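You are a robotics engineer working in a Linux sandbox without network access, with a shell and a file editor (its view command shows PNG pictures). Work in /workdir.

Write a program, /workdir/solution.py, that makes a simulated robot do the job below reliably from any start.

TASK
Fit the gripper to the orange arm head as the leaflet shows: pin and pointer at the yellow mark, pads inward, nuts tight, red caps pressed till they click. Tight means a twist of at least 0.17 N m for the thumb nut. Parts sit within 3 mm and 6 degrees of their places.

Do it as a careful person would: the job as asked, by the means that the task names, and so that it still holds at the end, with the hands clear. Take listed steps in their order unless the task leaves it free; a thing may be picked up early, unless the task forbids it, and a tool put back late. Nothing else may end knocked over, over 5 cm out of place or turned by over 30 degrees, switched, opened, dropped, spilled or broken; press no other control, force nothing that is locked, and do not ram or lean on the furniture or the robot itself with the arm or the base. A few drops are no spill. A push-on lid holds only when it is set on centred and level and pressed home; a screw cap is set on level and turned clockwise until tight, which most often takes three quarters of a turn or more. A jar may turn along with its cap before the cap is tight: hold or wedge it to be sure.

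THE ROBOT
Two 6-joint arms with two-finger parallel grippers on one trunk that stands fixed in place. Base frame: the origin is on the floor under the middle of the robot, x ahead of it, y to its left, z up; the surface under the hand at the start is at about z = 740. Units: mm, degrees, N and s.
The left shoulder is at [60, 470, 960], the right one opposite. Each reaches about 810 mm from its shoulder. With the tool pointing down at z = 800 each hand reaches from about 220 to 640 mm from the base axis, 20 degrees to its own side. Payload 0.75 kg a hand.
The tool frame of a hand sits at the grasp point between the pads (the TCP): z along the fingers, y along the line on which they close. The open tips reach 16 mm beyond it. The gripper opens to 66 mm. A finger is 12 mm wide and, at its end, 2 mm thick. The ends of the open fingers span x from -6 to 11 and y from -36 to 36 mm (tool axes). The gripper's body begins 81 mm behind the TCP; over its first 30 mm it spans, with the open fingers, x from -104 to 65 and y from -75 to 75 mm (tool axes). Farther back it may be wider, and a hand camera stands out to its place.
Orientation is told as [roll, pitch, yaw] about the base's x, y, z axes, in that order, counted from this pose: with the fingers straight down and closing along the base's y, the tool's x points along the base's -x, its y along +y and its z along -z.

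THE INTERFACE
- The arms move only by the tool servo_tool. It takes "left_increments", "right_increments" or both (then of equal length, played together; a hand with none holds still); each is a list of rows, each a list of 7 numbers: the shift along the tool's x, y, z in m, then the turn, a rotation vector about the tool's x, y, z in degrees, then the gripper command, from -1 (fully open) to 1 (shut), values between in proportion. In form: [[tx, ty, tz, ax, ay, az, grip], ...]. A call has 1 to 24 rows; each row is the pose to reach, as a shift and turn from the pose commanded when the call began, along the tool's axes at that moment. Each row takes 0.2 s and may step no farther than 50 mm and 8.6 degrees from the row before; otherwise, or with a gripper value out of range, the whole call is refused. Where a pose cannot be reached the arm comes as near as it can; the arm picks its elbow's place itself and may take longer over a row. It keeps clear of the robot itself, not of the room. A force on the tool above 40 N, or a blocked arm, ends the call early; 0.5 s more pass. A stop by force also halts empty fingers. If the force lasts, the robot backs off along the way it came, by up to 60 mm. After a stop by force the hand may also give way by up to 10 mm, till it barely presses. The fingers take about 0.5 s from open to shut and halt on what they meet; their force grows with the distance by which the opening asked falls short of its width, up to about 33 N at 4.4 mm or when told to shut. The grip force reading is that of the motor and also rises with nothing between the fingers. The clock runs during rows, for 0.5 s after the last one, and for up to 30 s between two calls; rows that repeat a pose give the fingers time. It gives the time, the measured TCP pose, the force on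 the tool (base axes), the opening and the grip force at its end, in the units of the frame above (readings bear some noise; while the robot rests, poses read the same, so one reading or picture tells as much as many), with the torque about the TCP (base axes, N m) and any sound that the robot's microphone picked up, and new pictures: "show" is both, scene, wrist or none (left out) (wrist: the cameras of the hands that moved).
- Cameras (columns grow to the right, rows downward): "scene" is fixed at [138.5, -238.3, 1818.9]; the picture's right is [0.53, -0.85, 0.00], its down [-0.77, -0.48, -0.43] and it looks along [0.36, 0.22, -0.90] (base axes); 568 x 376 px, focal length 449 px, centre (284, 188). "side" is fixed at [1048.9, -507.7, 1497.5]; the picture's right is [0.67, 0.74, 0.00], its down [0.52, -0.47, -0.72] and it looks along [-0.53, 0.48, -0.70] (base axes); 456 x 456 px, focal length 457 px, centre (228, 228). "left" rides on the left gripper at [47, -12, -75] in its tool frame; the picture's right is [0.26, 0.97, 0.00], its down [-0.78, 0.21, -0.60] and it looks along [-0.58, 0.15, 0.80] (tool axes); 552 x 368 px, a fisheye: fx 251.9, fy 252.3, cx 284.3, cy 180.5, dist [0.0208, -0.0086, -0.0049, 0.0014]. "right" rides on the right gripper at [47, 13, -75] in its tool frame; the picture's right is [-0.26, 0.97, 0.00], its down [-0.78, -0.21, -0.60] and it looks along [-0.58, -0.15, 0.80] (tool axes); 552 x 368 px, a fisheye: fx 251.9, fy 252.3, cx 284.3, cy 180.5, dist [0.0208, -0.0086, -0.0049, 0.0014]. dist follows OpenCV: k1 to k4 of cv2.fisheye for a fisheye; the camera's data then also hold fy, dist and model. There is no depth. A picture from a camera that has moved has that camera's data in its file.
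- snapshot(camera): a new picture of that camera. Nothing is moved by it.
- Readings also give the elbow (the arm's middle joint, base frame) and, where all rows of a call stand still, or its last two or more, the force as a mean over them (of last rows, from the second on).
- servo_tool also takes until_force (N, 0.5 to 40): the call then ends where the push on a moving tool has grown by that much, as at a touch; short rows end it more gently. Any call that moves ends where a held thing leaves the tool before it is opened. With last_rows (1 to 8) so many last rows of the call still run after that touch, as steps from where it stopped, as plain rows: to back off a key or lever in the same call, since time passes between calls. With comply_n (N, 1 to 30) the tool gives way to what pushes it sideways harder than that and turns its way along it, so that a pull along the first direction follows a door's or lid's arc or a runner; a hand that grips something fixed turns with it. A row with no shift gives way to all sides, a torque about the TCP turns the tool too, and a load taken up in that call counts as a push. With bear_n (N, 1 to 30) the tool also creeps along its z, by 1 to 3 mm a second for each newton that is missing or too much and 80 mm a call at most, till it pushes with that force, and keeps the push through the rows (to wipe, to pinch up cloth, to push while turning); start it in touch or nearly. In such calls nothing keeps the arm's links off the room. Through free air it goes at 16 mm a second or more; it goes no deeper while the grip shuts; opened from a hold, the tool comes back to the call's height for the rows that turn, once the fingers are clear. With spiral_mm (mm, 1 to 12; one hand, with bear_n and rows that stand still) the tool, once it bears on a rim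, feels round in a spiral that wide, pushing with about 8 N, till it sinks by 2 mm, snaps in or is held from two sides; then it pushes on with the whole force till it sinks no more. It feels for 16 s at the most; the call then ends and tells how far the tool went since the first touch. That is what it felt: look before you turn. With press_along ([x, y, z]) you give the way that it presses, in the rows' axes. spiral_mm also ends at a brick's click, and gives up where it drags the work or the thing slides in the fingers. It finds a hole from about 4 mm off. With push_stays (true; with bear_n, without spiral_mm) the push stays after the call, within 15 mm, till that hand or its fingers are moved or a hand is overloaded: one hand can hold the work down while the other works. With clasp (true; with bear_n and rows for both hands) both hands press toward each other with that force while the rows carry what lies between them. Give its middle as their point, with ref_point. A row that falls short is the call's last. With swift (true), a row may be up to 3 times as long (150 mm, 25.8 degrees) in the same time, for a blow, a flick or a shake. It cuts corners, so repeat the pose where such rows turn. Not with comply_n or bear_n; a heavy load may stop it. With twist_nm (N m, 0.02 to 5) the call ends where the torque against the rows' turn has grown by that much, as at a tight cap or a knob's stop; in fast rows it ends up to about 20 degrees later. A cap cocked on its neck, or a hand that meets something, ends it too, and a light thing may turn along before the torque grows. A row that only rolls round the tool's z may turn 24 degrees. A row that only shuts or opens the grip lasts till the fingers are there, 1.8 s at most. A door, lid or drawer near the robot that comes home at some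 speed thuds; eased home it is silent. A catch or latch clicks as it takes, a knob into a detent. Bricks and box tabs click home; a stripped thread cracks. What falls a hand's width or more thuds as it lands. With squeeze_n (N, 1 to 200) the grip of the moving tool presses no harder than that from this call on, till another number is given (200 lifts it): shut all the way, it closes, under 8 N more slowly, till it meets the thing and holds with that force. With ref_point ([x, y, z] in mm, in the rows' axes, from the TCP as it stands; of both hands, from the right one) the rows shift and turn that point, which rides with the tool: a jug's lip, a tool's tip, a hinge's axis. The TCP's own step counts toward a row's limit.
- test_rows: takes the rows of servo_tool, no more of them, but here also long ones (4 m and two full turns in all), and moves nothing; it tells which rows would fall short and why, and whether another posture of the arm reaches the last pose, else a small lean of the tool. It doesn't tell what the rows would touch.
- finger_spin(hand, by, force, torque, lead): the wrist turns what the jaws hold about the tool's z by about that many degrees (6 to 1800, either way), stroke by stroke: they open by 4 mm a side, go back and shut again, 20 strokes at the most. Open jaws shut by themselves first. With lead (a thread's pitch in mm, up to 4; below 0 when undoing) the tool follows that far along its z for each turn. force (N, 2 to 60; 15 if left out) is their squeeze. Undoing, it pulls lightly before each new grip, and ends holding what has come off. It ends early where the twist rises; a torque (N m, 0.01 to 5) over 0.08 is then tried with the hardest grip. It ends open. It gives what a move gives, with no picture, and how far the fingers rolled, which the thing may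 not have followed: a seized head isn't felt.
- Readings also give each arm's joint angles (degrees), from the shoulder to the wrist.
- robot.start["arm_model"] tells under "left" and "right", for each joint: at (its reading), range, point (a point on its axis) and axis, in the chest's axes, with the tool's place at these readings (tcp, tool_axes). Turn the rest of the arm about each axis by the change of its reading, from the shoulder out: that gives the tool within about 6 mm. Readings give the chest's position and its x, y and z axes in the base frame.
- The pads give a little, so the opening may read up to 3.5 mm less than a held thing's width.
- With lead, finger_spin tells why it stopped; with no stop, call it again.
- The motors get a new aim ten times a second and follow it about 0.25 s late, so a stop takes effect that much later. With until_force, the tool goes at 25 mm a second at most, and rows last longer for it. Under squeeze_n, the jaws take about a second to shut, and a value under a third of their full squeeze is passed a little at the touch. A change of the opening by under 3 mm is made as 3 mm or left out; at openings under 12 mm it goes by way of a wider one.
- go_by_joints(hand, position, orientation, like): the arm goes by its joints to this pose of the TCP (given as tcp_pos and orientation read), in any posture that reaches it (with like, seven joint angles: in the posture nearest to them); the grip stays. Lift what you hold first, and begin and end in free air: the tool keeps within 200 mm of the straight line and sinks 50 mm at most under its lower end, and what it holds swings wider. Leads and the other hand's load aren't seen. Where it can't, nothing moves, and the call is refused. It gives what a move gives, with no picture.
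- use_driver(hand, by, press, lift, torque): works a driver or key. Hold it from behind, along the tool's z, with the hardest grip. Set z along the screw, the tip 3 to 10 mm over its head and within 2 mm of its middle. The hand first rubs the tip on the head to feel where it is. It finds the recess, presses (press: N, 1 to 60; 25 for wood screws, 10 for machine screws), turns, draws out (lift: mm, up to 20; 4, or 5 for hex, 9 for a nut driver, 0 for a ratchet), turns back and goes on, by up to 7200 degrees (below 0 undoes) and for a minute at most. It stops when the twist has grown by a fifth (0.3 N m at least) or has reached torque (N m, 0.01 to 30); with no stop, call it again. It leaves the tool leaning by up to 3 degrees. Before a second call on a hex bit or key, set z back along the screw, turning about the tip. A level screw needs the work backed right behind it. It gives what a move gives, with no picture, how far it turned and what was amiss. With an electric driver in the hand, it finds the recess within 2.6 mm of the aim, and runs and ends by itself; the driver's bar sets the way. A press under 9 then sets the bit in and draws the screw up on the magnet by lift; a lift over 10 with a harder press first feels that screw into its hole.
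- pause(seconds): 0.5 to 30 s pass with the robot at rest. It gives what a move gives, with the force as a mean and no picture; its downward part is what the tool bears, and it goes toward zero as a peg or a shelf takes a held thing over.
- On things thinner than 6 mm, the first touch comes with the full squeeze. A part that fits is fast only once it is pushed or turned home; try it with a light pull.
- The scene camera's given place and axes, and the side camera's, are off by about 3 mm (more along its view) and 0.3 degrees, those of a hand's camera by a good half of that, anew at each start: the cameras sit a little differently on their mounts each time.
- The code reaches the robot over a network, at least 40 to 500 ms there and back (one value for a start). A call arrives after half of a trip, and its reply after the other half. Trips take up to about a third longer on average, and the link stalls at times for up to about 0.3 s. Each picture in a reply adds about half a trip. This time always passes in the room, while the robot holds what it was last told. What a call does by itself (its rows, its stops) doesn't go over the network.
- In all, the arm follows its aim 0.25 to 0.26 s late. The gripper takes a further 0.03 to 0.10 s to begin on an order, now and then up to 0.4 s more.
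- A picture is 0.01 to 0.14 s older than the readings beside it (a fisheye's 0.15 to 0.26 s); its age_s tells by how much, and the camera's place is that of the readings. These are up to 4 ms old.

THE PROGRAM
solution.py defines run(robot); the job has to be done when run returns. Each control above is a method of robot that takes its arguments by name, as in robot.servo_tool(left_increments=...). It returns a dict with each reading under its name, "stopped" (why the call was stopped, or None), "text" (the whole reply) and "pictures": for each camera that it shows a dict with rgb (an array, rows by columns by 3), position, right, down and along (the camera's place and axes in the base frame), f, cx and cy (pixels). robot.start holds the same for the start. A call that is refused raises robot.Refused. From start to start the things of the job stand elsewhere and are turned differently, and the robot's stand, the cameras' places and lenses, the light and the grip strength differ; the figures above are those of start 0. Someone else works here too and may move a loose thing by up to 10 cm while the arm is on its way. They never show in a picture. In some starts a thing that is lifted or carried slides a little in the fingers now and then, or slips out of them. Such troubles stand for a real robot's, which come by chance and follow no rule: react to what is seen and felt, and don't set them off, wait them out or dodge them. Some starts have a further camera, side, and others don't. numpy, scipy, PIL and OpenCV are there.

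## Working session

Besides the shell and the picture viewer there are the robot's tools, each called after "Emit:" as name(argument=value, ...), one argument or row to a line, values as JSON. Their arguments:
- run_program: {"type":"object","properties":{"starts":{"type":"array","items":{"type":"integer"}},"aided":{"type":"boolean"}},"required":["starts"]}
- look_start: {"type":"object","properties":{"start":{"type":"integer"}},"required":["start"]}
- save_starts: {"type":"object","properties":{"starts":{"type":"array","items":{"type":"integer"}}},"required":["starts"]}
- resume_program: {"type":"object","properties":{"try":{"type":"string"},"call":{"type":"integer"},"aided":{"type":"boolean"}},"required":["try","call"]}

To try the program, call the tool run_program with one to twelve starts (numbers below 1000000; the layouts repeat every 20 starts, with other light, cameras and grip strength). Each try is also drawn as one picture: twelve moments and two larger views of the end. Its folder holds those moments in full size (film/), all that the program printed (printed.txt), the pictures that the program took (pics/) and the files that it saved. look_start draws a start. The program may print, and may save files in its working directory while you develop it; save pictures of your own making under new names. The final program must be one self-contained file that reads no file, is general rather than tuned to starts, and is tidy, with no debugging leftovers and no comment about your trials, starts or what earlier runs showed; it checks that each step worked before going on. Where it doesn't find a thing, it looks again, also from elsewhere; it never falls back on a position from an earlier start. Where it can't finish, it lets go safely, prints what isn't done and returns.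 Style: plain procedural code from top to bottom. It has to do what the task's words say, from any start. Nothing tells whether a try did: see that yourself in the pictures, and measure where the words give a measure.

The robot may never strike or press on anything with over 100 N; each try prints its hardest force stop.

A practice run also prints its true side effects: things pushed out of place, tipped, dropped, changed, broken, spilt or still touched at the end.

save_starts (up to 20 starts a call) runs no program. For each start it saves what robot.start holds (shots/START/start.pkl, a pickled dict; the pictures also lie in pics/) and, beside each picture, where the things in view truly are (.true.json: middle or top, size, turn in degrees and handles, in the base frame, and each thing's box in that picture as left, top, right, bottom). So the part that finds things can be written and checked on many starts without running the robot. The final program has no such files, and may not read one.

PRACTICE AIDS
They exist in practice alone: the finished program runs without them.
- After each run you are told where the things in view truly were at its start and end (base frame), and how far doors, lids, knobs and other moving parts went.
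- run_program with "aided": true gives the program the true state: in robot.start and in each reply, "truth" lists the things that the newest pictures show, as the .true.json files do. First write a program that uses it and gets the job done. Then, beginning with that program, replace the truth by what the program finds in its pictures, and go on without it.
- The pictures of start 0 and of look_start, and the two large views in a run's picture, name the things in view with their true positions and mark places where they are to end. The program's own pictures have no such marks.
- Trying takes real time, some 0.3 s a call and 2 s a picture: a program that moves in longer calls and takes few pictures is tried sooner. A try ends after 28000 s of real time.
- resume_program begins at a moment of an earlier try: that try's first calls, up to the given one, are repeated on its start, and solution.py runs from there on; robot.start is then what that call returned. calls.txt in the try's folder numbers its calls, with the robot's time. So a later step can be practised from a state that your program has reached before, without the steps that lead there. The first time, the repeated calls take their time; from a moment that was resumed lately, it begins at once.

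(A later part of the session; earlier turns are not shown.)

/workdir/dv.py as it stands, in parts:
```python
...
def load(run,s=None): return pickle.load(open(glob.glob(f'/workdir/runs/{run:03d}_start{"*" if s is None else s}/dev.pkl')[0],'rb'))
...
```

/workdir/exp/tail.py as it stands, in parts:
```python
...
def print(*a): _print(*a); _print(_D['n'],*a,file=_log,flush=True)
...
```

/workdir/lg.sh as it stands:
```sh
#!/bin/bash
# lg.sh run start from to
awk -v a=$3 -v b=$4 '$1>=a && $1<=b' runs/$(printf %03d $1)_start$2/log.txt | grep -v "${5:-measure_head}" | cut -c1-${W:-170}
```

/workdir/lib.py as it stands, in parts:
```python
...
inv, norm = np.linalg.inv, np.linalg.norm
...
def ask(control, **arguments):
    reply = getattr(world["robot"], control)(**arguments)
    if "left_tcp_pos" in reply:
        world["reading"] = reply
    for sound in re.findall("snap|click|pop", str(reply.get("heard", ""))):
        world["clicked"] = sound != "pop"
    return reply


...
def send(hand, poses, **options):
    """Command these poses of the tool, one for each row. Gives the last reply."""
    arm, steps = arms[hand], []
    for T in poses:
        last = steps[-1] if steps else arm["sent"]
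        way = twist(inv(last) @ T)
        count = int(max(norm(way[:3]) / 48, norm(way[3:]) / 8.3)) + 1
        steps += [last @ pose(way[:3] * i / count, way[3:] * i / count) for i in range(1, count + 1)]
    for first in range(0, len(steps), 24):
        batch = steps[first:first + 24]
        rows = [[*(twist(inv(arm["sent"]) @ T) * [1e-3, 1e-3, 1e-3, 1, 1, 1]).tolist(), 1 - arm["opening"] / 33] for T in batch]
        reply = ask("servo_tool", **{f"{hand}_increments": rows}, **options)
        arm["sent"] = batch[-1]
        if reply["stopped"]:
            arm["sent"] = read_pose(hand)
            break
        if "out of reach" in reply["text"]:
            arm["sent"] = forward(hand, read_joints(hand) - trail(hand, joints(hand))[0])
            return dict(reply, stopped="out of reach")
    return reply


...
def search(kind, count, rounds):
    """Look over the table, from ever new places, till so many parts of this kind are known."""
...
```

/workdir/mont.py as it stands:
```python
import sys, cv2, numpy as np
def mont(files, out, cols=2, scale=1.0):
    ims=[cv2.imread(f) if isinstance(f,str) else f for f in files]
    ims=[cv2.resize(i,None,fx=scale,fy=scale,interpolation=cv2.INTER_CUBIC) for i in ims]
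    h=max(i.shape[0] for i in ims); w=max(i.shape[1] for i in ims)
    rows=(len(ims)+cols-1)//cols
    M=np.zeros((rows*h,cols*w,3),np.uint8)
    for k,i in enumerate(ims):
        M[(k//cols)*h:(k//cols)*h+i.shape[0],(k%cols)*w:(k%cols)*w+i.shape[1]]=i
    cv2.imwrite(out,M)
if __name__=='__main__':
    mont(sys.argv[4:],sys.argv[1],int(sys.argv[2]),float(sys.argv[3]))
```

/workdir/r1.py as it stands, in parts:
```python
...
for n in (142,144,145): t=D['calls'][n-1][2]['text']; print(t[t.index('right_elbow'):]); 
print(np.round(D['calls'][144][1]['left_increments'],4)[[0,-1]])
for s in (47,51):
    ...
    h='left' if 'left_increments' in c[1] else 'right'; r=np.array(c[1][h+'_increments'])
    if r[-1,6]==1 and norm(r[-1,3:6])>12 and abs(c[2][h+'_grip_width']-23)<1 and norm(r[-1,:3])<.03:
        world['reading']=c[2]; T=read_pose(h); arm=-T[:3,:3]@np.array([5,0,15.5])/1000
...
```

Emit:
run_program(
  starts=[192,193,194,195,196,197,198,199,206,211,222,225],
)

```text
start 192: the program ran to its end; ended at 1553 s after 739 calls; force stops 0; side effects: none; picture: runs/033_start192/film.png
truly, at the start (base frame, mm): centring ring middle [371.0, 276.0, 752.0], turned -60.0 degrees; index pin middle [424.0, 283.0, 752.0], turned 1.0 degrees; adaptor plate middle [391.0, 422.0, 746.0], turned -32.0 degrees; gripper body middle [584.0, 335.0, 774.0], turned -121.0 degrees; thick washer middle [549.0, -264.0, 744.0], turned 74.0 degrees; gripper finger middle [369.0, 148.0, 767.0], turned 158.0 degrees; thick washer middle [344.0, 30.0, 744.0], turned -23.0 degrees; gripper finger middle [449.0, -345.0, 767.0], turned 165.0 degrees; thumb nut middle [315.0, -64.0, 752.0], turned 178.0 degrees; lock cap middle [614.0, -99.0, 748.0], turned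 -140.0 degrees; thumb nut middle [457.0, -173.0, 752.0], turned -171.0 degrees; lock cap middle [486.0, -216.0, 748.0], turned 18.0 degrees
truly, at the end (base frame, mm): centring ring middle [490.0, 70.0, 839.0], turned -150.0 degrees; index pin middle [490.0, 35.0, 838.0], turned 51.0 degrees; adaptor plate middle [490.0, 70.0, 846.0], turned -90.0 degrees; gripper body middle [489.0, 63.0, 886.0], turned -90.0 degrees; thick washer middle [490.0, 10.0, 864.0], turned 54.0 degrees; gripper finger middle [455.0, 70.0, 927.0], turned 90.0 degrees; thick washer middle [490.0, 130.0, 864.0], turned -28.0 degrees; gripper finger middle [524.0, 70.0, 927.0], turned -89.0 degrees; thumb nut middle [490.0, 10.0, 881.0], turned 172.0 degrees; lock cap middle [532.0, 70.0, 921.0], turned 118.0 degrees; thumb nut middle [490.0, 130.0, 881.0], turned -129.0 degrees; lock cap middle [446.0, 70.0, 921.0], turned -82.0 degrees
Trying again: the plate is not where it was seen
calls 739 views 104 cpu 152 time 1552.4 settle [1.02 1.16]

start 193: the program ran to its end; ended at 1476 s after 850 calls; force stops 0; side effects: none; picture: runs/033_start193/film.png
truly, at the start (base frame, mm): centring ring middle [394.0, -70.0, 752.0], turned -128.0 degrees; index pin middle [349.0, 59.0, 752.0], turned -78.0 degrees; adaptor plate middle [442.0, 193.0, 746.0], turned 97.0 degrees; gripper body middle [632.0, 242.0, 774.0], turned 31.0 degrees; thick washer middle [717.0, -223.0, 744.0], turned 172.0 degrees; gripper finger middle [373.0, -320.0, 767.0], turned -33.0 degrees; thick washer middle [415.0, -204.0, 744.0], turned -172.0 degrees; gripper finger middle [564.0, -197.0, 767.0], turned -141.0 degrees; thumb nut middle [469.0, -200.0, 752.0], turned 77.0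 degrees; lock cap middle [549.0, -253.0, 748.0], turned 2.0 degrees; thumb nut middle [526.0, -316.0, 752.0], turned 126.0 degrees; lock cap middle [692.0, -283.0, 748.0], turned 37.0 degrees
truly, at the end (base frame, mm): centring ring middle [540.0, -30.0, 839.0], turned -87.0 degrees; index pin middle [540.0, -65.0, 838.0], turned -113.0 degrees; adaptor plate middle [540.0, -30.0, 846.0], turned -90.0 degrees; gripper body middle [541.0, -36.0, 886.0], turned -90.0 degrees; thick washer middle [540.0, 30.0, 864.0], turned 95.0 degrees; gripper finger middle [575.0, -30.0, 927.0], turned -91.0 degrees; thick washer middle [540.0, -90.0, 864.0], turned -108.0 degrees; gripper finger middle [505.0, -30.0, 927.0], turned 90.0 degrees; thumb nut middle [540.0, 30.0, 881.0], turned -20.0 degrees; lock cap middle [498.0, -29.0, 921.0], turned 46.0 degrees; thumb nut middle [540.0, -90.0, 881.0], turned 96.0 degrees; lock cap middle [584.0, -29.0, 921.0], turned 110.0 degrees
calls 850 views 110 cpu 159 time 1476.4 settle [0.94 1.18]

start 194: the program ran to its end; ended at 1366 s after 705 calls; force stops 0; side effects: none; picture: runs/033_start194/film.png
truly, at the start (base frame, mm): centring ring middle [349.0, 347.0, 752.0], turned -86.0 degrees; index pin middle [381.0, 226.0, 752.0], turned -139.0 degrees; adaptor plate middle [464.0, 332.0, 746.0], turned -92.0 degrees; gripper body middle [640.0, 406.0, 774.0], turned -61.0 degrees; thick washer middle [626.0, -108.0, 744.0], turned -159.0 degrees; gripper finger middle [348.0, -247.0, 767.0], turned 123.0 degrees; thick washer middle [537.0, -234.0, 744.0], turned 24.0 degrees; gripper finger middle [481.0, -118.0, 767.0], turned 128.0 degrees; thumb nut middle [440.0, -50.0, 752.0],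 turned -155.0 degrees; lock cap middle [548.0, -119.0, 748.0], turned 174.0 degrees; thumb nut middle [350.0, -138.0, 752.0], turned 111.0 degrees; lock cap middle [572.0, -79.0, 748.0], turned -140.0 degrees
truly, at the end (base frame, mm): centring ring middle [490.0, 70.0, 839.0], turned -16.0 degrees; index pin middle [490.0, 35.0, 838.0], turned 146.0 degrees; adaptor plate middle [490.0, 71.0, 846.0], turned -90.0 degrees; gripper body middle [490.0, 63.0, 886.0], turned -90.0 degrees; thick washer middle [490.0, 10.0, 864.0], turned -145.0 degrees; gripper finger middle [525.0, 71.0, 927.0], turned -90.0 degrees; thick washer middle [490.0, 130.0, 864.0], turned 77.0 degrees; gripper finger middle [455.0, 70.0, 927.0], turned 91.0 degrees; thumb nut middle [490.0, 130.0, 881.0], turned -154.0 degrees; lock cap middle [447.0, 70.0, 921.0], turned 129.0 degrees; thumb nut middle [490.0, 10.0, 881.0], turned 128.0 degrees; lock cap middle [533.0, 70.0, 921.0], turned 107.0 degrees
Trying again: the plate is not where it was seen
calls 705 views 102 cpu 147 time 1366.3 settle [0.59 0.82]

start 195: the program ran to its end; ended at 1464 s after 694 calls; force stops 0; side effects: none; picture: runs/033_start195/film.png
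truly, at the start (base frame, mm): centring ring middle [352.0, -76.0, 752.0], turned 34.0 degrees; index pin middle [333.0, 250.0, 752.0], turned -172.0 degrees; adaptor plate middle [371.0, 364.0, 746.0], turned 123.0 degrees; gripper body middle [629.0, 277.0, 774.0], turned 156.0 degrees; thick washer middle [312.0, -126.0, 744.0], turned -29.0 degrees; gripper finger middle [476.0, -110.0, 767.0], turned -121.0 degrees; thick washer middle [369.0, -296.0, 744.0], turned -9.0 degrees; gripper finger middle [501.0, -178.0, 767.0], turned -97.0 degrees; thumb nut middle [497.0, -225.0, 752.0], turned -148.0 degrees; lock cap middle [537.0, -129.0, 748.0], turned -62.0 degrees; thumb nut middle [480.0, -311.0, 752.0], turned 143.0 degrees; lock cap middle [618.0, -310.0, 748.0], turned 25.0 degrees; leaflet middle [782.0, -146.0, 873.0], turned -90.0 degrees
truly, at the end (base frame, mm): centring ring middle [490.0, 20.0, 839.0], turned 49.0 degrees; index pin middle [490.0, -15.0, 838.0], turned -85.0 degrees; adaptor plate middle [489.0, 20.0, 846.0], turned -90.0 degrees; gripper body middle [490.0, 13.0, 886.0], turned -90.0 degrees; thick washer middle [490.0, 80.0, 864.0], turned -4.0 degrees; gripper finger middle [455.0, 19.0, 927.0], turned 90.0 degrees; thick washer middle [490.0, -40.0, 864.0], turned -80.0 degrees; gripper finger middle [525.0, 20.0, 927.0], turned -89.0 degrees; thumb nut middle [490.0, 80.0, 881.0], turned 114.0 degrees; lock cap middle [447.0, 20.0, 921.0], turned -110.0 degrees; thumb nut middle [490.0, -40.0, 881.0], turned -135.0 degrees; lock cap middle [533.0, 19.0, 921.0], turned -27.0 degrees
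calls 694 views 101 cpu 164 time 1464.0 settle [0.79 0.96]

start 196: the program ran to its end; ended at 1263 s after 661 calls; force stops 0; side effects: none; picture: runs/033_start196/film.png
truly, at the start (base frame, mm): centring ring middle [674.0, 218.0, 752.0], turned -167.0 degrees; index pin middle [278.0, 178.0, 752.0], turned -143.0 degrees; adaptor plate middle [350.0, 321.0, 746.0], turned 75.0 degrees; gripper body middle [508.0, 379.0, 774.0], turned -72.0 degrees; thick washer middle [293.0, -97.0, 744.0], turned -150.0 degrees; gripper finger middle [454.0, -100.0, 767.0], turned -9.0 degrees; thick washer middle [289.0, 89.0, 744.0], turned -144.0 degrees; gripper finger middle [490.0, -246.0, 767.0], turned -68.0 degrees; thumb nut middle [482.0, -150.0, 752.0], turned 1.0 degrees; lock cap middle [545.0, -81.0, 748.0], turned 135.0 degrees; thumb nut middle [323.0, -159.0, 752.0], turned 132.0 degrees; lock cap middle [632.0, -178.0, 748.0], turned -102.0 degrees
truly, at the end (base frame, mm): centring ring middle [440.0, 70.0, 839.0], turned 146.0 degrees; index pin middle [440.0, 35.0, 838.0], turned 141.0 degrees; adaptor plate middle [440.0, 70.0, 846.0], turned -90.0 degrees; gripper body middle [440.0, 63.0, 886.0], turned -90.0 degrees; thick washer middle [440.0, 130.0, 864.0], turned -120.0 degrees; gripper finger middle [405.0, 71.0, 927.0], turned 90.0 degrees; thick washer middle [440.0, 10.0, 864.0], turned -165.0 degrees; gripper finger middle [474.0, 70.0, 927.0], turned -90.0 degrees; thumb nut middle [440.0, 130.0, 881.0], turned 94.0 degrees; lock cap middle [483.0, 70.0, 921.0], turned 16.0 degrees; thumb nut middle [440.0, 10.0, 881.0], turned -159.0 degrees; lock cap middle [397.0, 71.0, 921.0], turned -122.0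 degrees
calls 661 views 96 cpu 130 time 1262.7 settle [0.68 0.86]

start 197: the program ran to its end; ended at 3665 s after 1474 calls; force stops 0; side effects: head finger0 on the floor; picture: runs/033_start197/film.png
truly, at the start (base frame, mm): centring ring middle [316.0, 187.0, 752.0], turned 16.0 degrees; index pin middle [427.0, 402.0, 752.0], turned -20.0 degrees; adaptor plate middle [504.0, 250.0, 746.0], turned -125.0 degrees; gripper body middle [709.0, 285.0, 774.0], turned 147.0 degrees; thick washer middle [389.0, 200.0, 744.0], turned -160.0 degrees; gripper finger middle [350.0, -224.0, 767.0], turned -57.0 degrees; thick washer middle [308.0, 83.0, 744.0], turned 27.0 degrees; gripper finger middle [363.0, -377.0, 767.0], turned -90.0 degrees; thumb nut middle [332.0, -76.0, 752.0], turned 163.0 degrees; lock cap middle [503.0, -220.0, 748.0], turned 86.0 degrees; thumb nut middle [330.0, -127.0, 752.0], turned -166.0 degrees; lock cap middle [495.0, -302.0, 748.0], turned 166.0 degrees
truly, at the end (base frame, mm): centring ring middle [490.0, 20.0, 839.0], turned -54.0 degrees; adaptor plate middle [490.0, 19.0, 846.0], turned -90.0 degrees; gripper body middle [490.0, 12.0, 886.0], turned -90.0 degrees; thick washer middle [490.0, 80.0, 864.0], turned -106.0 degrees; gripper finger middle [722.0, 343.0, 20.0], turned 22.0 degrees; thick washer middle [490.0, -40.0, 864.0], turned 6.0 degrees; gripper finger middle [526.0, 20.0, 927.0], turned -90.0 degrees; thumb nut middle [490.0, -40.0, 881.0], turned -169.0 degrees; lock cap middle [503.0, -220.0, 748.0], turned 86.0 degrees; thumb nut middle [490.0, 80.0, 881.0], turned -152.0 degrees; lock cap middle [495.0, -302.0, 748.0], turned 166.0 degrees
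Trying again: the right arm was stopped: stopped in row 9 (right hand): the held thing left the tool; the commanded pose is now the measured one
Trying again: the finger does not show clearly
Not done: finger, cap, cap (the finger was not found)
calls 1474 views 321 cpu 1231 time 3664.8 settle [0.94 1.1 ]

start 198: the program ran to its end; ended at 1502 s after 856 calls; force stops 0; side effects: none; picture: runs/033_start198/film.png
truly, at the start (base frame, mm): centring ring middle [399.0, -36.0, 752.0], turned 119.0 degrees; index pin middle [366.0, 91.0, 752.0], turned -111.0 degrees; adaptor plate middle [453.0, 246.0, 746.0], turned 127.0 degrees; gripper body middle [651.0, 137.0, 774.0], turned 19.0 degrees; thick washer middle [425.0, -310.0, 744.0], turned -38.0 degrees; gripper finger middle [682.0, -397.0, 767.0], turned 8.0 degrees; thick washer middle [594.0, -286.0, 744.0], turned -147.0 degrees; gripper finger middle [395.0, -254.0, 767.0], turned 76.0 degrees; thumb nut middle [472.0, -200.0, 752.0], turned -130.0 degrees; lock cap middle [534.0, -324.0, 748.0], turned -127.0 degrees; thumb nut middle [618.0, -358.0, 752.0], turned -54.0 degrees; lock cap middle [556.0, -474.0, 748.0], turned 12.0 degrees
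truly, at the end (base frame, mm): centring ring middle [540.0, -80.0, 839.0], turned 92.0 degrees; index pin middle [540.0, -115.0, 838.0], turned -81.0 degrees; adaptor plate middle [540.0, -79.0, 846.0], turned -90.0 degrees; gripper body middle [540.0, -86.0, 886.0], turned -90.0 degrees; thick washer middle [540.0, -20.0, 864.0], turned -179.0 degrees; gripper finger middle [505.0, -79.0, 927.0], turned 90.0 degrees; thick washer middle [540.0, -140.0, 864.0], turned -132.0 degrees; gripper finger middle [575.0, -80.0, 927.0], turned -92.0 degrees; thumb nut middle [540.0, -20.0, 881.0], turned 174.0 degrees; lock cap middle [497.0, -79.0, 921.0], turned -83.0 degrees; thumb nut middle [540.0, -140.0, 881.0], turned -32.0 degrees; lock cap middle [583.0, -80.0, 921.0], turned 104.0 degrees
calls 856 views 104 cpu 160 time 1501.7 settle [1.04 1.16]

start 199: the program ran to its end; ended at 1493 s after 715 calls; force stops 0; side effects: none; picture: runs/033_start199/film.png
truly, at the start (base frame, mm): centring ring middle [322.0, -25.0, 752.0], turned 25.0 degrees; index pin middle [321.0, 38.0, 752.0], turned -14.0 degrees; adaptor plate middle [414.0, 262.0, 746.0], turned -38.0 degrees; gripper body middle [635.0, 251.0, 774.0], turned -107.0 degrees; thick washer middle [423.0, -343.0, 744.0], turned 65.0 degrees; gripper finger middle [640.0, -185.0, 767.0], turned -52.0 degrees; thick washer middle [470.0, -150.0, 744.0], turned 3.0 degrees; gripper finger middle [536.0, -258.0, 767.0], turned -124.0 degrees; thumb nut middle [351.0, -107.0, 752.0], turned -162.0 degrees; lock cap middle [537.0, -130.0, 748.0], turned -113.0 degrees; thumb nut middle [405.0, -180.0, 752.0], turned 27.0 degrees; lock cap middle [468.0, -286.0, 748.0],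 turned 166.0 degrees
truly, at the end (base frame, mm): centring ring middle [491.0, 20.0, 839.0], turned 74.0 degrees; index pin middle [490.0, -15.0, 838.0], turned 50.0 degrees; adaptor plate middle [490.0, 20.0, 846.0], turned -90.0 degrees; gripper body middle [490.0, 13.0, 886.0], turned -90.0 degrees; thick washer middle [490.0, 80.0, 864.0], turned 124.0 degrees; gripper finger middle [455.0, 21.0, 927.0], turned 90.0 degrees; thick washer middle [490.0, -40.0, 864.0], turned -30.0 degrees; gripper finger middle [525.0, 20.0, 927.0], turned -88.0 degrees; thumb nut middle [490.0, -40.0, 881.0], turned -123.0 degrees; lock cap middle [533.0, 20.0, 921.0], turned 156.0 degrees; thumb nut middle [490.0, 80.0, 881.0], turned 142.0 degrees; lock cap middle [447.0, 21.0, 921.0], turned 81.0 degrees
calls 715 views 109 cpu 169 time 1493.0 settle [0.76 0.89]

start 206: the program ran to its end; ended at 693 s after 254 calls; force stops 0; side effects: none; picture: runs/033_start206/film.png
truly, at the start (base frame, mm): centring ring middle [307.0, -6.0, 752.0], turned 117.0 degrees; index pin middle [335.0, 66.0, 752.0], turned 174.0 degrees; adaptor plate middle [454.0, 277.0, 746.0], turned 98.0 degrees; gripper body middle [640.0, 255.0, 774.0], turned 21.0 degrees; thick washer middle [682.0, -214.0, 744.0], turned 24.0 degrees; gripper finger middle [580.0, -145.0, 767.0], turned 49.0 degrees; thick washer middle [532.0, -239.0, 744.0], turned 128.0 degrees; gripper finger middle [327.0, -333.0, 767.0], turned 72.0 degrees; thumb nut middle [454.0, -136.0, 752.0], turned -119.0 degrees; lock cap middle [501.0, -144.0, 748.0], turned 8.0 degrees; thumb nut middle [344.0, -107.0, 752.0], turned 113.0 degrees; lock cap middle [680.0, -152.0, 748.0],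 turned 88.0 degrees
truly, at the end (base frame, mm): centring ring middle [490.0, 20.0, 839.0], turned 91.0 degrees; index pin middle [490.0, -15.0, 838.0], turned -129.0 degrees; adaptor plate middle [370.0, -29.0, 752.0], turned -87.0 degrees; gripper body middle [640.0, 255.0, 774.0], turned 21.0 degrees; thick washer middle [682.0, -214.0, 744.0], turned 24.0 degrees; gripper finger middle [580.0, -145.0, 767.0], turned 49.0 degrees; thick washer middle [532.0, -239.0, 744.0], turned 128.0 degrees; gripper finger middle [327.0, -333.0, 767.0], turned 72.0 degrees; thumb nut middle [454.0, -136.0, 752.0], turned -119.0 degrees; lock cap middle [501.0, -144.0, 748.0], turned 8.0 degrees; thumb nut middle [343.0, -108.0, 752.0], turned 115.0 degrees; lock cap middle [680.0, -152.0, 748.0], turned 88.0 degrees
Trying again: the plate does not show in its seat
Trying again: no hand can take and fit the plate
Trying again: no hand can take and fit the plate
Trying again: no hand can take and fit the plate
Trying again: no hand can take and fit the plate
Trying again: no hand can take and fit the plate
Not done: plate, body, washer, washer, nut, nut, finger, finger, cap, cap (no hand can take and fit the plate)
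calls 254 views 65 cpu 256 time 692.5 settle [1.23 0.88]

start 211: the program ran to its end; ended at 1516 s after 814 calls; force stops 0; side effects: none; picture: runs/033_start211/film.png
truly, at the start (base frame, mm): centring ring middle [539.0, 251.0, 752.0], turned 67.0 degrees; index pin middle [337.0, 78.0, 752.0], turned -14.0 degrees; adaptor plate middle [385.0, 462.0, 746.0], turned 91.0 degrees; gripper body middle [516.0, 355.0, 774.0], turned -180.0 degrees; thick washer middle [370.0, -205.0, 744.0], turned 151.0 degrees; gripper finger middle [365.0, -112.0, 767.0], turned -74.0 degrees; thick washer middle [425.0, -153.0, 744.0], turned -131.0 degrees; gripper finger middle [652.0, -49.0, 767.0], turned -80.0 degrees; thumb nut middle [440.0, -75.0, 752.0], turned -93.0 degrees; lock cap middle [613.0, -111.0, 748.0], turned -9.0 degrees; thumb nut middle [419.0, -294.0, 752.0], turned 71.0 degrees; lock cap middle [475.0, -204.0, 748.0], turned 36.0 degrees
truly, at the end (base frame, mm): index pin middle [490.0, 85.0, 838.0], turned -15.0 degrees; adaptor plate middle [490.0, 120.0, 846.0], turned -90.0 degrees; gripper body middle [490.0, 113.0, 886.0], turned -90.0 degrees; thick washer middle [490.0, 180.0, 864.0], turned -168.0 degrees; gripper finger middle [525.0, 120.0, 927.0], turned -88.0 degrees; thick washer middle [490.0, 60.0, 864.0], turned 133.0 degrees; gripper finger middle [456.0, 120.0, 927.0], turned 91.0 degrees; thumb nut middle [490.0, 60.0, 881.0], turned 174.0 degrees; lock cap middle [533.0, 120.0, 921.0], turned -150.0 degrees; thumb nut middle [490.0, 180.0, 881.0], turned 132.0 degrees; lock cap middle [447.0, 120.0, 921.0], turned 150.0 degrees
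Trying again: the fingers missed the nut
calls 814 views 120 cpu 178 time 1515.9 settle [0.96 1.05]

start 222: the program ran to its end; ended at 1409 s after 679 calls; force stops 0; side effects: none; picture: runs/033_start222/film.png
truly, at the start (base frame, mm): centring ring middle [377.0, 360.0, 752.0], turned -46.0 degrees; index pin middle [380.0, 186.0, 752.0], turned -113.0 degrees; adaptor plate middle [524.0, 230.0, 746.0], turned -147.0 degrees; gripper body middle [730.0, 330.0, 774.0], turned 173.0 degrees; thick washer middle [325.0, 80.0, 744.0], turned 124.0 degrees; gripper finger middle [645.0, -229.0, 767.0], turned -109.0 degrees; thick washer middle [303.0, -219.0, 744.0], turned 72.0 degrees; gripper finger middle [426.0, -150.0, 767.0], turned 129.0 degrees; thumb nut middle [550.0, -155.0, 752.0], turned -77.0 degrees; lock cap middle [479.0, -116.0, 748.0], turned 111.0 degrees; thumb nut middle [345.0, -354.0, 752.0], turned -54.0 degrees; lock cap middle [606.0, -154.0, 748.0], turned -136.0 degrees
truly, at the end (base frame, mm): adaptor plate middle [490.0, 20.0, 846.0], turned -90.0 degrees; gripper body middle [490.0, 13.0, 886.0], turned -90.0 degrees; thick washer middle [490.0, 80.0, 864.0], turned 130.0 degrees; gripper finger middle [525.0, 19.0, 927.0], turned -89.0 degrees; thick washer middle [490.0, -40.0, 864.0], turned -179.0 degrees; gripper finger middle [455.0, 20.0, 927.0], turned 90.0 degrees; thumb nut middle [490.0, -40.0, 881.0], turned -71.0 degrees; lock cap middle [533.0, 19.0, 921.0], turned 17.0 degrees; thumb nut middle [490.0, 80.0, 881.0], turned 9.0 degrees; lock cap middle [447.0, 20.0, 921.0], turned -162.0 degrees
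Trying again: the washer is not where it was seen
calls 679 views 99 cpu 166 time 1408.7 settle [0.78 1.07]

start 225: the program ran to its end; ended at 1733 s after 727 calls; force stops 0; side effects: none; picture: runs/033_start225/film.png
truly, at the start (base frame, mm): centring ring middle [315.0, 367.0, 752.0], turned 114.0 degrees; index pin middle [257.0, 107.0, 752.0], turned 90.0 degrees; adaptor plate middle [485.0, 360.0, 746.0], turned -78.0 degrees; gripper body middle [696.0, 226.0, 774.0], turned 107.0 degrees; thick washer middle [295.0, -47.0, 744.0], turned -173.0 degrees; gripper finger middle [413.0, -146.0, 767.0], turned -11.0 degrees; thick washer middle [342.0, -161.0, 744.0], turned -170.0 degrees; gripper finger middle [281.0, -107.0, 767.0], turned 148.0 degrees; thumb nut middle [292.0, 52.0, 752.0], turned 19.0 degrees; lock cap middle [493.0, -87.0, 748.0], turned -23.0 degrees; thumb nut middle [383.0, -234.0, 752.0], turned -101.0 degrees; lock cap middle [482.0, -149.0, 748.0], turned 173.0 degrees; leaflet middle [722.0, -199.0, 873.0], turned -104.0 degrees
truly, at the end (base frame, mm): centring ring middle [440.0, 70.0, 839.0], turned -152.0 degrees; index pin middle [440.0, 35.0, 838.0], turned 68.0 degrees; adaptor plate middle [440.0, 71.0, 846.0], turned -90.0 degrees; gripper body middle [441.0, 63.0, 886.0], turned -90.0 degrees; thick washer middle [440.0, 10.0, 864.0], turned -158.0 degrees; gripper finger middle [476.0, 71.0, 927.0], turned -91.0 degrees; thick washer middle [440.0, 130.0, 864.0], turned -126.0 degrees; gripper finger middle [406.0, 70.0, 927.0], turned 90.0 degrees; thumb nut middle [440.0, 10.0, 881.0], turned -18.0 degrees; lock cap middle [484.0, 70.0, 921.0], turned -152.0 degrees; thumb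 nut middle [440.0, 130.0, 881.0], turned -49.0 degrees; lock cap middle [398.0, 70.0, 921.0], turned 111.0 degrees
Trying again: the ring is not where it was seen
calls 727 views 115 cpu 168 time 1733.0 settle [0.65 0.78]
```

```bash
cd /workdir; ./lg.sh 33 206 85 200 XXX; echo -----; grep -n "Trying" runs/033_start197/log.txt; awk '/choose ==== finger/{f=1} f' runs/033_start197/log.txt | grep -v measure_head | head -50 | cut -c1-170
```

```text
 85 measure_head f0.82 [ 0.1 -0.4  0.1 -0.   0.1 -0.1]
 85 locate v21 0.67 [ 0.  -0.   0.6] e [0.67 0.66 0.38 0.36] c [0.73 0.72 0.74 0.73] 
 88 measure_head f0.89 [ 0.2 -0.2  0.  -0.1  0.1 -0.1]
 88 locate v22 0.74 [0.  0.  0.5] e [0.74 0.73 0.36 0.37] c [0.8  0.8  0.81 0.79] 
 91 note_parts v23 nu0.84(345,-107) ri0.81(309,-6) nu0.79(454,-136) ca0.68(502,-145)
 91 choose ==== ring <309.0 -6.8 739.8 y0.0 t0.0> left lean24 cost4.8  t192
 94 part v24 0.91 [-0.1  0.2 -0.4  0.   0.   0. ] 
 100 load v25 f1.00 (tight 0.83 wide 0.80) [-0.3  0.7 -0.9  0.  -0.  -0. ] w26.5 t0.8 
 104 load v26 f1.00 (tight 0.82 wide 0.83) [ 0.2 -0.1 -0.1  0.1 -0.  -0.1] w26.5 t0.5 
 104 measure_head f0.84 [ 0.4 -0.4  0.8 -0.1 -0.  -0. ]
 107 lower 16.5 () -> 14.7 xy[-0.7  0.5]
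 108 lower 11.5 (2.5,) -> 9.4 xy[-1.  -0.1]
 109 lower 7.9 (4,) -> 3.6 xy[-1.2 -0. ]
 109 enter True 
 110 lower -1.0 (2,) -> -0.0 xy[-0.5  0.3]
 111 lower -0.0 (0,) -> 0.1 xy[-0.6  0.1]
 114 measure_head f0.88 [ 0.4 -0.2  0.4 -0.   0.1 -0.1]
 114 locate v27 0.96 [-0.2 -0.2 -0.9] e [0.96 0.96 0.35 0.27] c [0.87 0.88 0.66 0.57] 
 117 note_parts v28 pl0.81(458,276) bo0.75(637,251)
 117 choose ==== plate <458.3 276.3 739.7 y97.5 t0.0> left lean30 cost5.9  t241
 122 part v29 0.93 [-0.3 -0.7 -0.3 -0.  -0.  -0.1] 
 129 load v30 f1.00 (tight 0.89 wide 0.90) [ 0.1  0.8 -0.3  0.   0.1  0. ] w49.5 t0.2 
 132   [st] stopped in row 10 (left hand): the held thing left the tool; the commanded pose is now the measured one
 135 measure_head f0.95 [-0.8  0.4 -0.5 -0.   0.1  0.1]
 135 locate v31 0.03 [-0.  0.  8.] e [0.15 0.24 0.32 0.22] c [0.06 0.06 0.05 0.04] 
 138 measure_head f0.92 [ 0.2 -0.  -0.   0.1  0.1 -0.1]
 138 locate v32 0.03 [ 0.   0.  36.3] e [0.19 0.14 0.12 0.13] c [0.06 0.07 0.06 0.06] 
 141 measure_head f0.95 [ 0.4 -0.2 -0.   0.   0.   0.1]
 141 locate v33 0.04 [ 0.   0.  -0.3] e [0.23 0.24 0.22 0.21] c [0.1  0.1  0.1  0.08] 
 144 measure_head f0.91 [ 0.4 -0.1 -0.   0.   0.1 -0.1]
 144 locate v34 0.02 [ 0.   0.  -3.4] e [0.21 0.15 0.13 0.15] c [0.05 0.06 0.07 0.07] 
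 147 note_parts v35 nu0.76(456,-136) bo0.72(637,251) nu0.72(345,-108) ca0.58(681,-154)
 150 note_parts v36 wa0.79(533,-239) ca0.72(502,-144) fi0.69(574,-140)
 153 note_parts v37 pl0.47(371,-32)
153 Trying again: the plate does not show in its seat
 158 note_parts v38 nu0.82(454,-137) fi0.79(573,-141) nu0.79(343,-108) wa0.77(531,-240) ca0.72(501,-145) ca0.66(681,-155) pl0.63(370,-30)
158 Trying again: no hand can take and fit the plate
 169 note_parts v39 
 169 note_parts v40 nu0.70(344,-108) pl0.51(370,-10)
 169 note_parts v41 
 174 note_parts v42 nu0.85(455,-137) wa0.81(533,-241) ca0.78(502,-146) fi0.77(575,-141) nu0.74(344,-109) pl0.41(370,-10)
174 Trying again: no hand can take and fit the plate
 183 note_parts v43 nu0.75(344,-110) fi0.72(319,-331) pl0.36(372,-31)
 183 note_parts v44 nu0.82(455,-137) pl0.70(372,-29) nu0.66(345,-109) fi0.66(320,-330) ca0.65(502,-146) fi0.63(575,-141)
 183 note_parts v45 nu0.82(455,-136) wa0.80(533,-240) fi0.72(575,-140) ca0.70(502,-145) ca0.63(682,-154)
 186 note_parts v46 nu0.81(344,-109) fi0.73(574,-141) fi0.70(319,-329) ca0.67(501,-146) pl0.56(372,-29)
186 Trying again: no hand can take and fit the plate
 197 note_parts v47 
 197 note_parts v48 
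 197 note_parts v49 
-----
272:580 Trying again: the right arm was stopped: stopped in row 9 (right hand): the held thing left the tool; the commanded pose is now the measured one
431:1192 Trying again: the finger does not show clearly
 569 choose ==== finger <358.7 -217.6 739.9 y-56.5 t0.0> right lean54 cost9.0  t1138
 572 part v72 0.87 [-0.3 -1.   0.8 -0.   0.  -0.7] 
 579 load v73 f1.00 (tight 0.77 wide 0.82) [-0.6  0.8 -0.5  0.2  0.  -0.3] w12.0 t0.5 
 580   [st] stopped in row 9 (right hand): the held thing left the tool; the commanded pose is now the measured one
580 Trying again: the right arm was stopped: stopped in row 9 (right hand): the held thing left the tool; the commanded pose is now the measured one
 581   [heard] thud, thud, thud, thud
 583 note_parts v74 fi0.81(373,-375) ca0.69(506,-218)
 586 note_parts v75 ca0.74(498,-300) ca0.72(505,-218)
 590 note_parts v76 fi0.78(372,-376) ca0.66(498,-301)
 593 note_parts v77 
 596 note_parts v78 ca0.70(504,-218)
 599 note_parts v79 
 610 note_parts v80 
 610 note_parts v81 
 610 note_parts v82 fi0.57(462,118 t0 dark)
 620 tell_rest 0.36 <492.3 122.1 773.5 y-91.2 t81.6>
 625 note_parts v86 fi0.82(374,-375) ca0.72(499,-299)
 635 tell_rest 0.91 <373.8 -375.1 741.0 y-90.5 t0.0>
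 635 choose ==== finger <373.8 -375.1 741.0 y-90.5 t0.0> right lean48 cost10.7  t1333
 638 part v90 0.95 [-0.7 -0.7  0.7  0.  -0.  -1. ] 
 644 load v91 f1.00 (tight 0.87 wide 0.86) [ 0.1  0.9 -0.2 -0.1 -0.  -0. ] w12.0 t0.1 
 649 load v92 f1.00 (tight 0.81 wide 0.81) [ 0.1  0.1 -0.2 -0.   0.   0. ] w12.0 t0.5 
 650 lower 24.0 () -> 28.1 xy[-1.1 -1.1]
 651 lower 24.0 () -> 25.1 xy[-0.8 -0.3]
 652 lower 19.0 (2.5,) -> 11.7 xy[ 1.4 -0.8]
 652 enter True 
 653 lower 2.7 (2,) -> 1.1 xy[0.1 0. ]
 654 lower 1.1 (0,) -> 1.1 xy[-0.  -0.1]
 657 locate v93 0.86 [0.1 0.3 1.3] e [0.86 0.86 0.87 0.43] c [0.9 0.9 0.9 0.6] 
 666 note_parts v94 
 666 note_parts v95 ca0.63(497,-300) ca0.62(504,-218)
 666 note_parts v96 ca0.68(504,-218) ca0.66(496,-300)
 677 note_parts v97 
 677 note_parts v98 
 677 note_parts v99 
 688 note_parts v100 
 688 note_parts v101 ca0.62(507,-217)
 688 note_parts v102 ca0.65(506,-217) ca0.63(498,-299)
 699 note_parts v103 
 699 note_parts v104 
 699 note_parts v105 
 710 note_parts v106 
 710 note_parts v107 ca0.64(497,-300) ca0.63(504,-218)
 710 note_parts v108 ca0.65(504,-218)
 721 note_parts v109 
 721 note_parts v110 
 721 note_parts v111 
 732 note_parts v112 
 732 note_parts v113 ca0.64(498,-300) ca0.64(505,-218)
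 732 note_parts v114 ca0.70(505,-217) ca0.65(497,-300)
```

View /workdir/runs/033_start206/film.png

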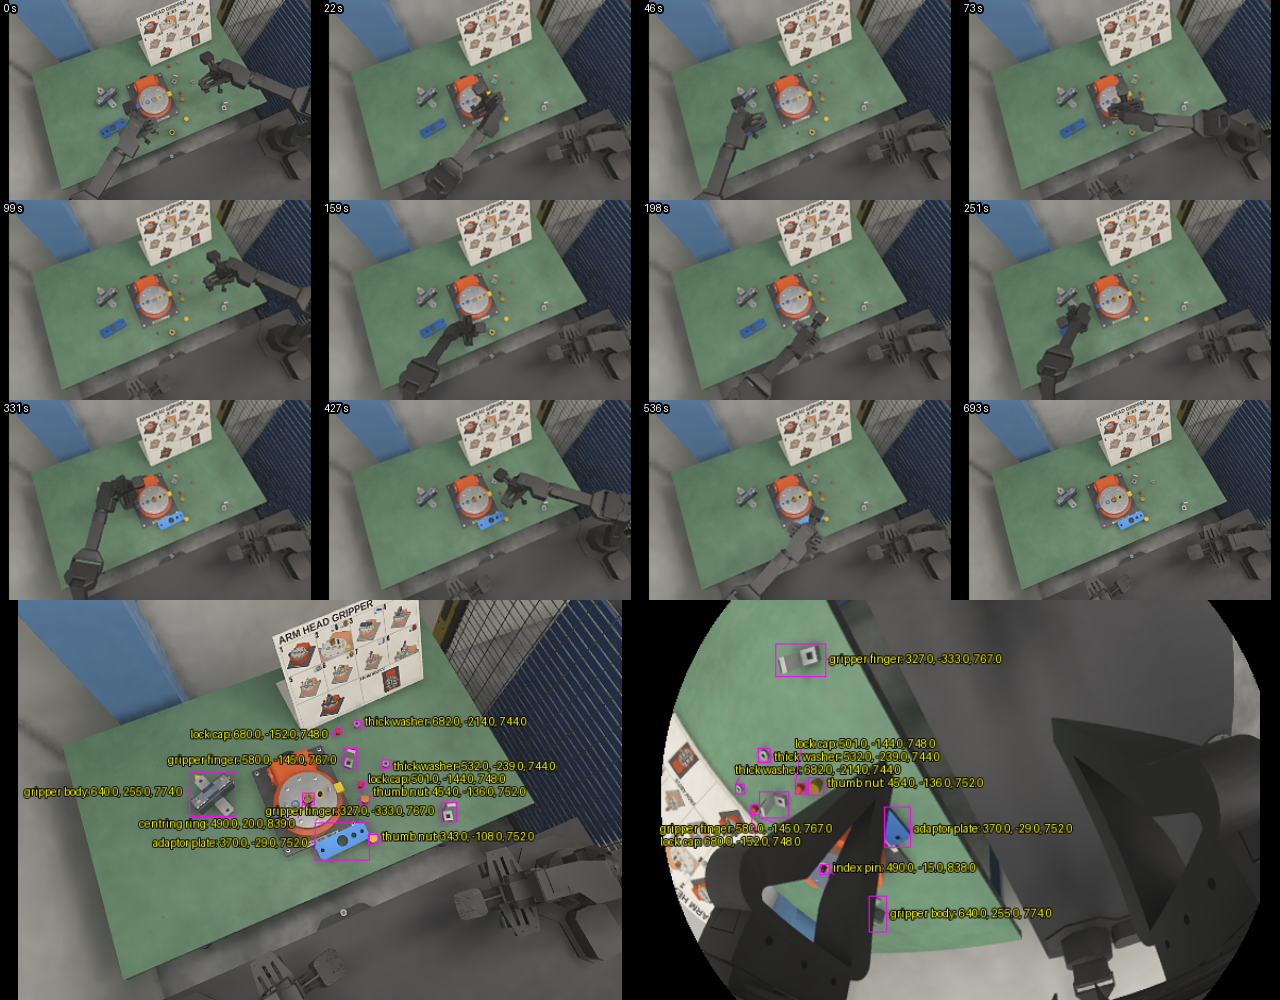

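```bash
cd /workdir && export OMP_NUM_THREADS=1; cat > z7.py <<'E'
from dv import *
import re
for f in sorted(glob.glob('runs/02[0-9]*/dev.pkl')+glob.glob('runs/03[0-9]*/dev.pkl')):
    if 'held thing left' not in open(f.replace('dev.pkl','log.txt')).read(): continue
    D=pickle.load(open(f,'rb')); n0=D['n']-len(D['calls'])
    C=D['calls']
    for i,(c,k,r) in enumerate(C):
        if 'held thing left' in (r.get('stopped') or ''):
            hand='left' if 'left_increments' in k else 'right'
            j=i
            while not (C[j][0]=='servo_tool' and hand+'_increments' in C[j][1] and C[j][1][hand+'_increments'][-1][6]<0.99): j-=1
            j+=1  # shut
            P=[np.array(x[2][hand+'_tcp_pos']) for x in C[j:i+1] if hand+'_tcp_pos' in x[2]]
            rows=np.array(k[hand+'_increments']); row=int(re.search(r'row (\d+)',r['stopped']).group(1))
            st=norm(np.diff(np.r_[np.zeros((1,3)),rows[:,:3]],axis=0),axis=1)*1000
            print(f[5:-8].ljust(14),n0+i+1,hand[0],'w%.0f'%C[j][2][hand+'_grip_width'],'dt %.1f'%(r['time']-C[j][2]['time']),'from',P[0].round(0),'at',P[-1].round(0),'dist %.0f path %.0f'%(norm(P[-1]-P[0]),sum(norm(b-a) for a,b in zip(P,P[1:]))),'row %d/%d step %.0f'%(row,len(rows),st[row-1]),'calls',i-j)
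E
python z7.py
```

```text
020_start44    74 l w11 dt 11.9 from [416. 216. 778.] at [489.  -7. 888.] dist 259 path 329 row 16/16 step 13 calls 4
020_start51    123 l w50 dt 2.3 from [387. 467. 760.] at [386. 467. 790.] dist 30 path 30 row 5/5 step 6 calls 1
020_start51    559 l w23 dt 9.8 from [495. 188. 900.] at [499. 162. 902.] dist 26 path 27 row 16/21 step 1 calls 2
021_start60    162 l w11 dt 114.2 from [354.  85. 774.] at [480.   0. 857.] dist 173 path 497 row 1/1 step 25 calls 94
021_start61    296 r w23 dt 38.1 from [ 452. -163.  773.] at [478.  70. 932.] dist 283 path 450 row 1/1 step 30 calls 29
021_start67    300 r w23 dt 54.8 from [ 472. -231.  765.] at [484.  22. 925.] dist 299 path 450 row 6/7 step 1 calls 32
022_start82    429 r w23 dt 1.6 from [ 353. -352.  764.] at [ 353. -352.  790.] dist 26 path 26 row 6/6 step 5 calls 1
022_start83    442 l w23 dt 3.9 from [448. 136. 894.] at [456. 113. 897.] dist 25 path 25 row 15/23 step 9 calls 1
022_start87    74 l w10 dt 13.8 from [332. 252. 770.] at [476. -64. 945.] dist 389 path 457 row 24/24 step 13 calls 4
022_start88    552 l w23 dt 5.7 from [493.  77. 897.] at [474.  54. 899.] dist 30 path 30 row 24/24 step 1 calls 1
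022_start90    556 l w23 dt 4.0 from [492.  85. 897.] at [496.  61. 902.] dist 25 path 25 row 17/22 step 1 calls 1
022_start90    562 l w23 dt 4.4 from [492.  85. 896.] at [491.  62. 905.] dist 25 path 25 row 17/22 step 1 calls 1
022_start98    126 l w50 dt 5.9 from [456. 241. 757.] at [448. 196. 810.] dist 70 path 80 row 14/24 step 4 calls 3
023_start107   103 r w26 dt 1.9 from [325. 117. 770.] at [326. 116. 796.] dist 26 path 26 row 6/6 step 5 calls 1
024_start81    535 r w23 dt 3.8 from [491. -37. 906.] at [503. -43. 908.] dist 13 path 13 row 14/17 step 1 calls 1
025_start133   213 l w32 dt 29.4 from [594. 225. 757.] at [557.  12. 913.] dist 267 path 478 row 5/5 step 2 calls 20
027_start145   552 l w23 dt 8.3 from [442. 134. 898.] at [424. 111. 899.] dist 29 path 31 row 18/18 step 1 calls 5
029_start163   124 l w50 dt 1.7 from [369. 298. 760.] at [371. 298. 785.] dist 25 path 25 row 5/6 step 5 calls 1
029_start163   193 l w42 dt 5.4 from [563. 279. 774.] at [565. 278. 874.] dist 100 path 100 row 5/24 step 14 calls 3
029_start163   632 r w12 dt 5.5 from [ 462. -209.  792.] at [ 463. -209.  882.] dist 90 path 90 row 5/24 step 14 calls 3
029_start168   266 l w42 dt 2.3 from [642. 217. 780.] at [651. 213. 828.] dist 49 path 49 row 6/6 step 5 calls 1
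029_start168   725 l w23 dt 8.5 from [492.  77. 896.] at [474.  54. 896.] dist 29 path 32 row 18/18 step 1 calls 5
029_start171   180 l w42 dt 1.7 from [531. 309. 774.] at [535. 306. 811.] dist 37 path 37 row 6/6 step 5 calls 1
030_start182   617 r w12 dt 46.5 from [ 627. -227.  788.] at [ 268.  168. 1032.] dist 586 path 822 row 17/24 step 14 calls 31
031_start191   411 r w23 dt 7.0 from [ 424. -292.  766.] at [ 405. -109.  854.] dist 204 path 223 row 13/24 step 23 calls 3
031_start205   198 l w20 dt 2.7 from [297. -47. 758.] at [296. -48. 788.] dist 30 path 30 row 6/6 step 5 calls 1
033_start197   580 r w12 dt 5.5 from [ 334. -242.  788.] at [ 338. -242.  927.] dist 139 path 139 row 9/24 step 14 calls 3
033_start206   132 l w50 dt 18.4 from [454. 277. 761.] at [ 490.   28. 1001.] dist 348 path 431 row 10/16 step 6 calls 5
033_start211   609 l w23 dt 8.0 from [495. 188. 895.] at [482. 162. 895.] dist 29 path 31 row 18/18 step 1 calls 5
```

```bash
cd /workdir && for x in "22 82 420 445" "23 107 92 120" "29 163 112 135" "29 163 182 205" "29 163 620 660" "22 98 115 140" "20 44 62 90" "22 87 62 90"; do echo "== $x"; W=190 ./lg.sh $x | grep -v "part v\|lower\|locate" | head -8; done; cat runs/033_start197/calls.txt | sed -n 577,584p
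```

```text
== 22 82 420 445
 429   [st] stopped in row 6 (right hand): the held thing left the tool; the commanded pose is now the measured one
430 Trying again: the nut is not between the fingers
 441 note_parts v71 
 441 note_parts v72 
 441 note_parts v73 
== 23 107 92 120
 92 note_parts v25 ri0.87(329,117) pl0.76(420,208)
 92 choose ==== ring <329.0 117.8 739.8 y0.0 t0.0> right lean24 cost0.6  t203
 103   [st] stopped in row 6 (right hand): the held thing left the tool; the commanded pose is now the measured one
104 FAILED ring Trouble('the ring is not between the fingers')
 107 note_parts v28 nu0.86(473,-224) wa0.85(571,-175) nu0.80(474,-445) fi0.72(415,-177) ca0.71(519,-210)
 107 choose ==== nut <473.0 -224.4 740.0 y-0.0 t0.0> right lean8 cost0.4  t232
 120 load v30 f0.78 (tight 0.78 wide 0.83) [-0.   0.7 -0.1  0.  -0.  -0. ] w23.2 t0.1 TRUE 473 -227 782 y55 t0
== 29 163 112 135
 116 note_parts v29 pl0.83(371,290) bo0.73(556,288)
 116 choose ==== plate <371.3 290.4 740.5 y99.1 t0.0> left lean6 cost4.6  t219
 124   [st] stopped in row 5 (left hand): the held thing left the tool; the commanded pose is now the measured one
125 Trying again: the plate is not between the fingers
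 128 note_parts v32 pl0.83(370,290) wa0.75(291,73) bo0.72(555,288)
 128 recovered plate [('<371.0 290.6 740.4 y99.4 t0.0>', 'table', np.float64(0.83))] TRUE [([367.0, 294.0, 746.0], 0)]
 131 note_parts v33 pl0.84(371,290) bo0.73(556,288)
 131 choose ==== plate <371.3 291.0 740.6 y99.4 t0.0> left lean-6 cost5.5  t253
== 29 163 182 205
 191 lift over0.0 -> 0.0 [ 0.4 -0.6 34.1]
 192 load v44 f0.00 (tight 0.68 wide 0.69) [0.1 1.2 0.2 0.1 0.1 0.2] w41.8 t0.1 TRUE 561 287 809 y48 t0
 193   [st] stopped in row 5 (left hand): the held thing left the tool; the commanded pose is now the measured one
193 Trying again: the left arm was stopped: stopped in row 5 (left hand): the held thing left the tool; the commanded pose is now the measured one
 196 note_parts v45 bo0.73(567,281)
 196 recovered body [('<567.3 282.0 740.6 y48.7 t0.0>', 'table', np.float64(0.73))] TRUE [([567.0, 292.0, 774.0], 0)]
 199 note_parts v46 bo0.72(567,282)
 199 choose ==== body <567.5 282.4 740.5 y48.8 t0.0> left lean12 cost7.0  t391
== 29 163 620 660
 621 note_parts v95 fi0.82(460,-241) ca0.76(532,-282) fi0.73(572,-90) ca0.73(595,-156)
 621 choose ==== finger <460.3 -241.3 739.8 y149.7 t0.0> right lean48 cost8.2  t1268
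 631 load v97 f0.00 (tight 0.85 wide 0.86) [-0.2  0.7 -0.1 -0.1  0.   0.2] w12.0 t0.4 TRUE 464 -229 795 y150 t0
 632   [st] stopped in row 5 (right hand): the held thing left the tool; the commanded pose is now the measured one
632 Trying again: the right arm was stopped: stopped in row 5 (right hand): the held thing left the tool; the commanded pose is now the measured one
 635 note_parts v98 fi0.75(572,-90) ca0.73(595,-156) ca0.72(531,-282) fi0.70(474,-173 t90 table)
 635 recovered finger [('<572.7 -90.7 739.9 y132.3 t0.0>', 'table', np.float64(0.75)), ('<474.7 -173.8 751.9 y-56.8 t90.0>', 'table', np.float64(0.7))] TRUE [([453.0, -151.0, 752.0], 90), ([
 638 note_parts v99 ca0.80(596,-156) fi0.70(574,-89)
== 22 98 115 140
 125 load v29 f0.89 (tight 0.89 wide 0.90) [-0.3  0.8 -0.1 -0.   0.1  0. ] w49.6 t0.1 TRUE 453 246 774 y127 t0
 126   [st] stopped in row 14 (left hand): the held thing left the tool; the commanded pose is now the measured one
126 Trying again: the left arm was stopped: stopped in row 14 (left hand): the held thing left the tool; the commanded pose is now the measured one
 135 note_parts v30 pl0.68(443,207)
 135 note_parts v31 pl0.81(443,207)
 135 note_parts v32 bo0.74(641,133)
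 138 note_parts v33 pl0.85(443,207) bo0.77(642,133)
 138 choose ==== plate <444.0 207.7 740.3 y167.5 t0.0> left lean-12 cost7.6 RELAY<430.0 140.0 740.0 y-120.0 t0.0> t266
== 20 44 62 90
 72 load v19 f0.89 (tight 0.89 wide 0.98) [-0.4  0.5 -0.5 -0.   0.   0. ] w10.6 t0.4 TRUE 412 217 782 y142 t1
 74   [st] stopped in row 16 (left hand): the held thing left the tool; the commanded pose is now the measured one
74 Trying again: the left arm was stopped: stopped in row 16 (left hand): the held thing left the tool; the commanded pose is now the measured one
 83 note_parts v20 wa0.75(292,133) pl0.75(420,410)
 83 note_parts v21 ri0.80(458,253) pl0.77(420,411) wa0.74(347,-82)
 83 note_parts v22 ri0.73(458,253) bo0.65(632,230)
== 22 87 62 90
 72 load v19 f0.79 (tight 0.53 wide 0.79) [-1.9  1.1  2.  -0.2  3.6  0. ] w10.3 t3.5 TRUE 329 249 781 y-57 t1
 74   [st] stopped in row 24 (left hand): the held thing left the tool; the commanded pose is now the measured one
 74   [heard] thud
74 Trying again: the left arm was stopped: stopped in row 24 (left hand): the held thing left the tool; the commanded pose is now the measured one
 83 note_parts v20 ri0.79(327,117) pl0.69(418,207)
 83 note_parts v21 pl0.78(418,208) ri0.77(327,117)
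 83 note_parts v22 bo0.70(566,261)
577 1156.6 s servo_tool
578 1158.5 s servo_tool
579 1158.7 s snapshot
580 1162.1 s servo_tool
581 1167.6 s servo_tool
582 1169.1 s servo_tool
583 1169.3 s snapshot
584 1179.4 s servo_tool
```

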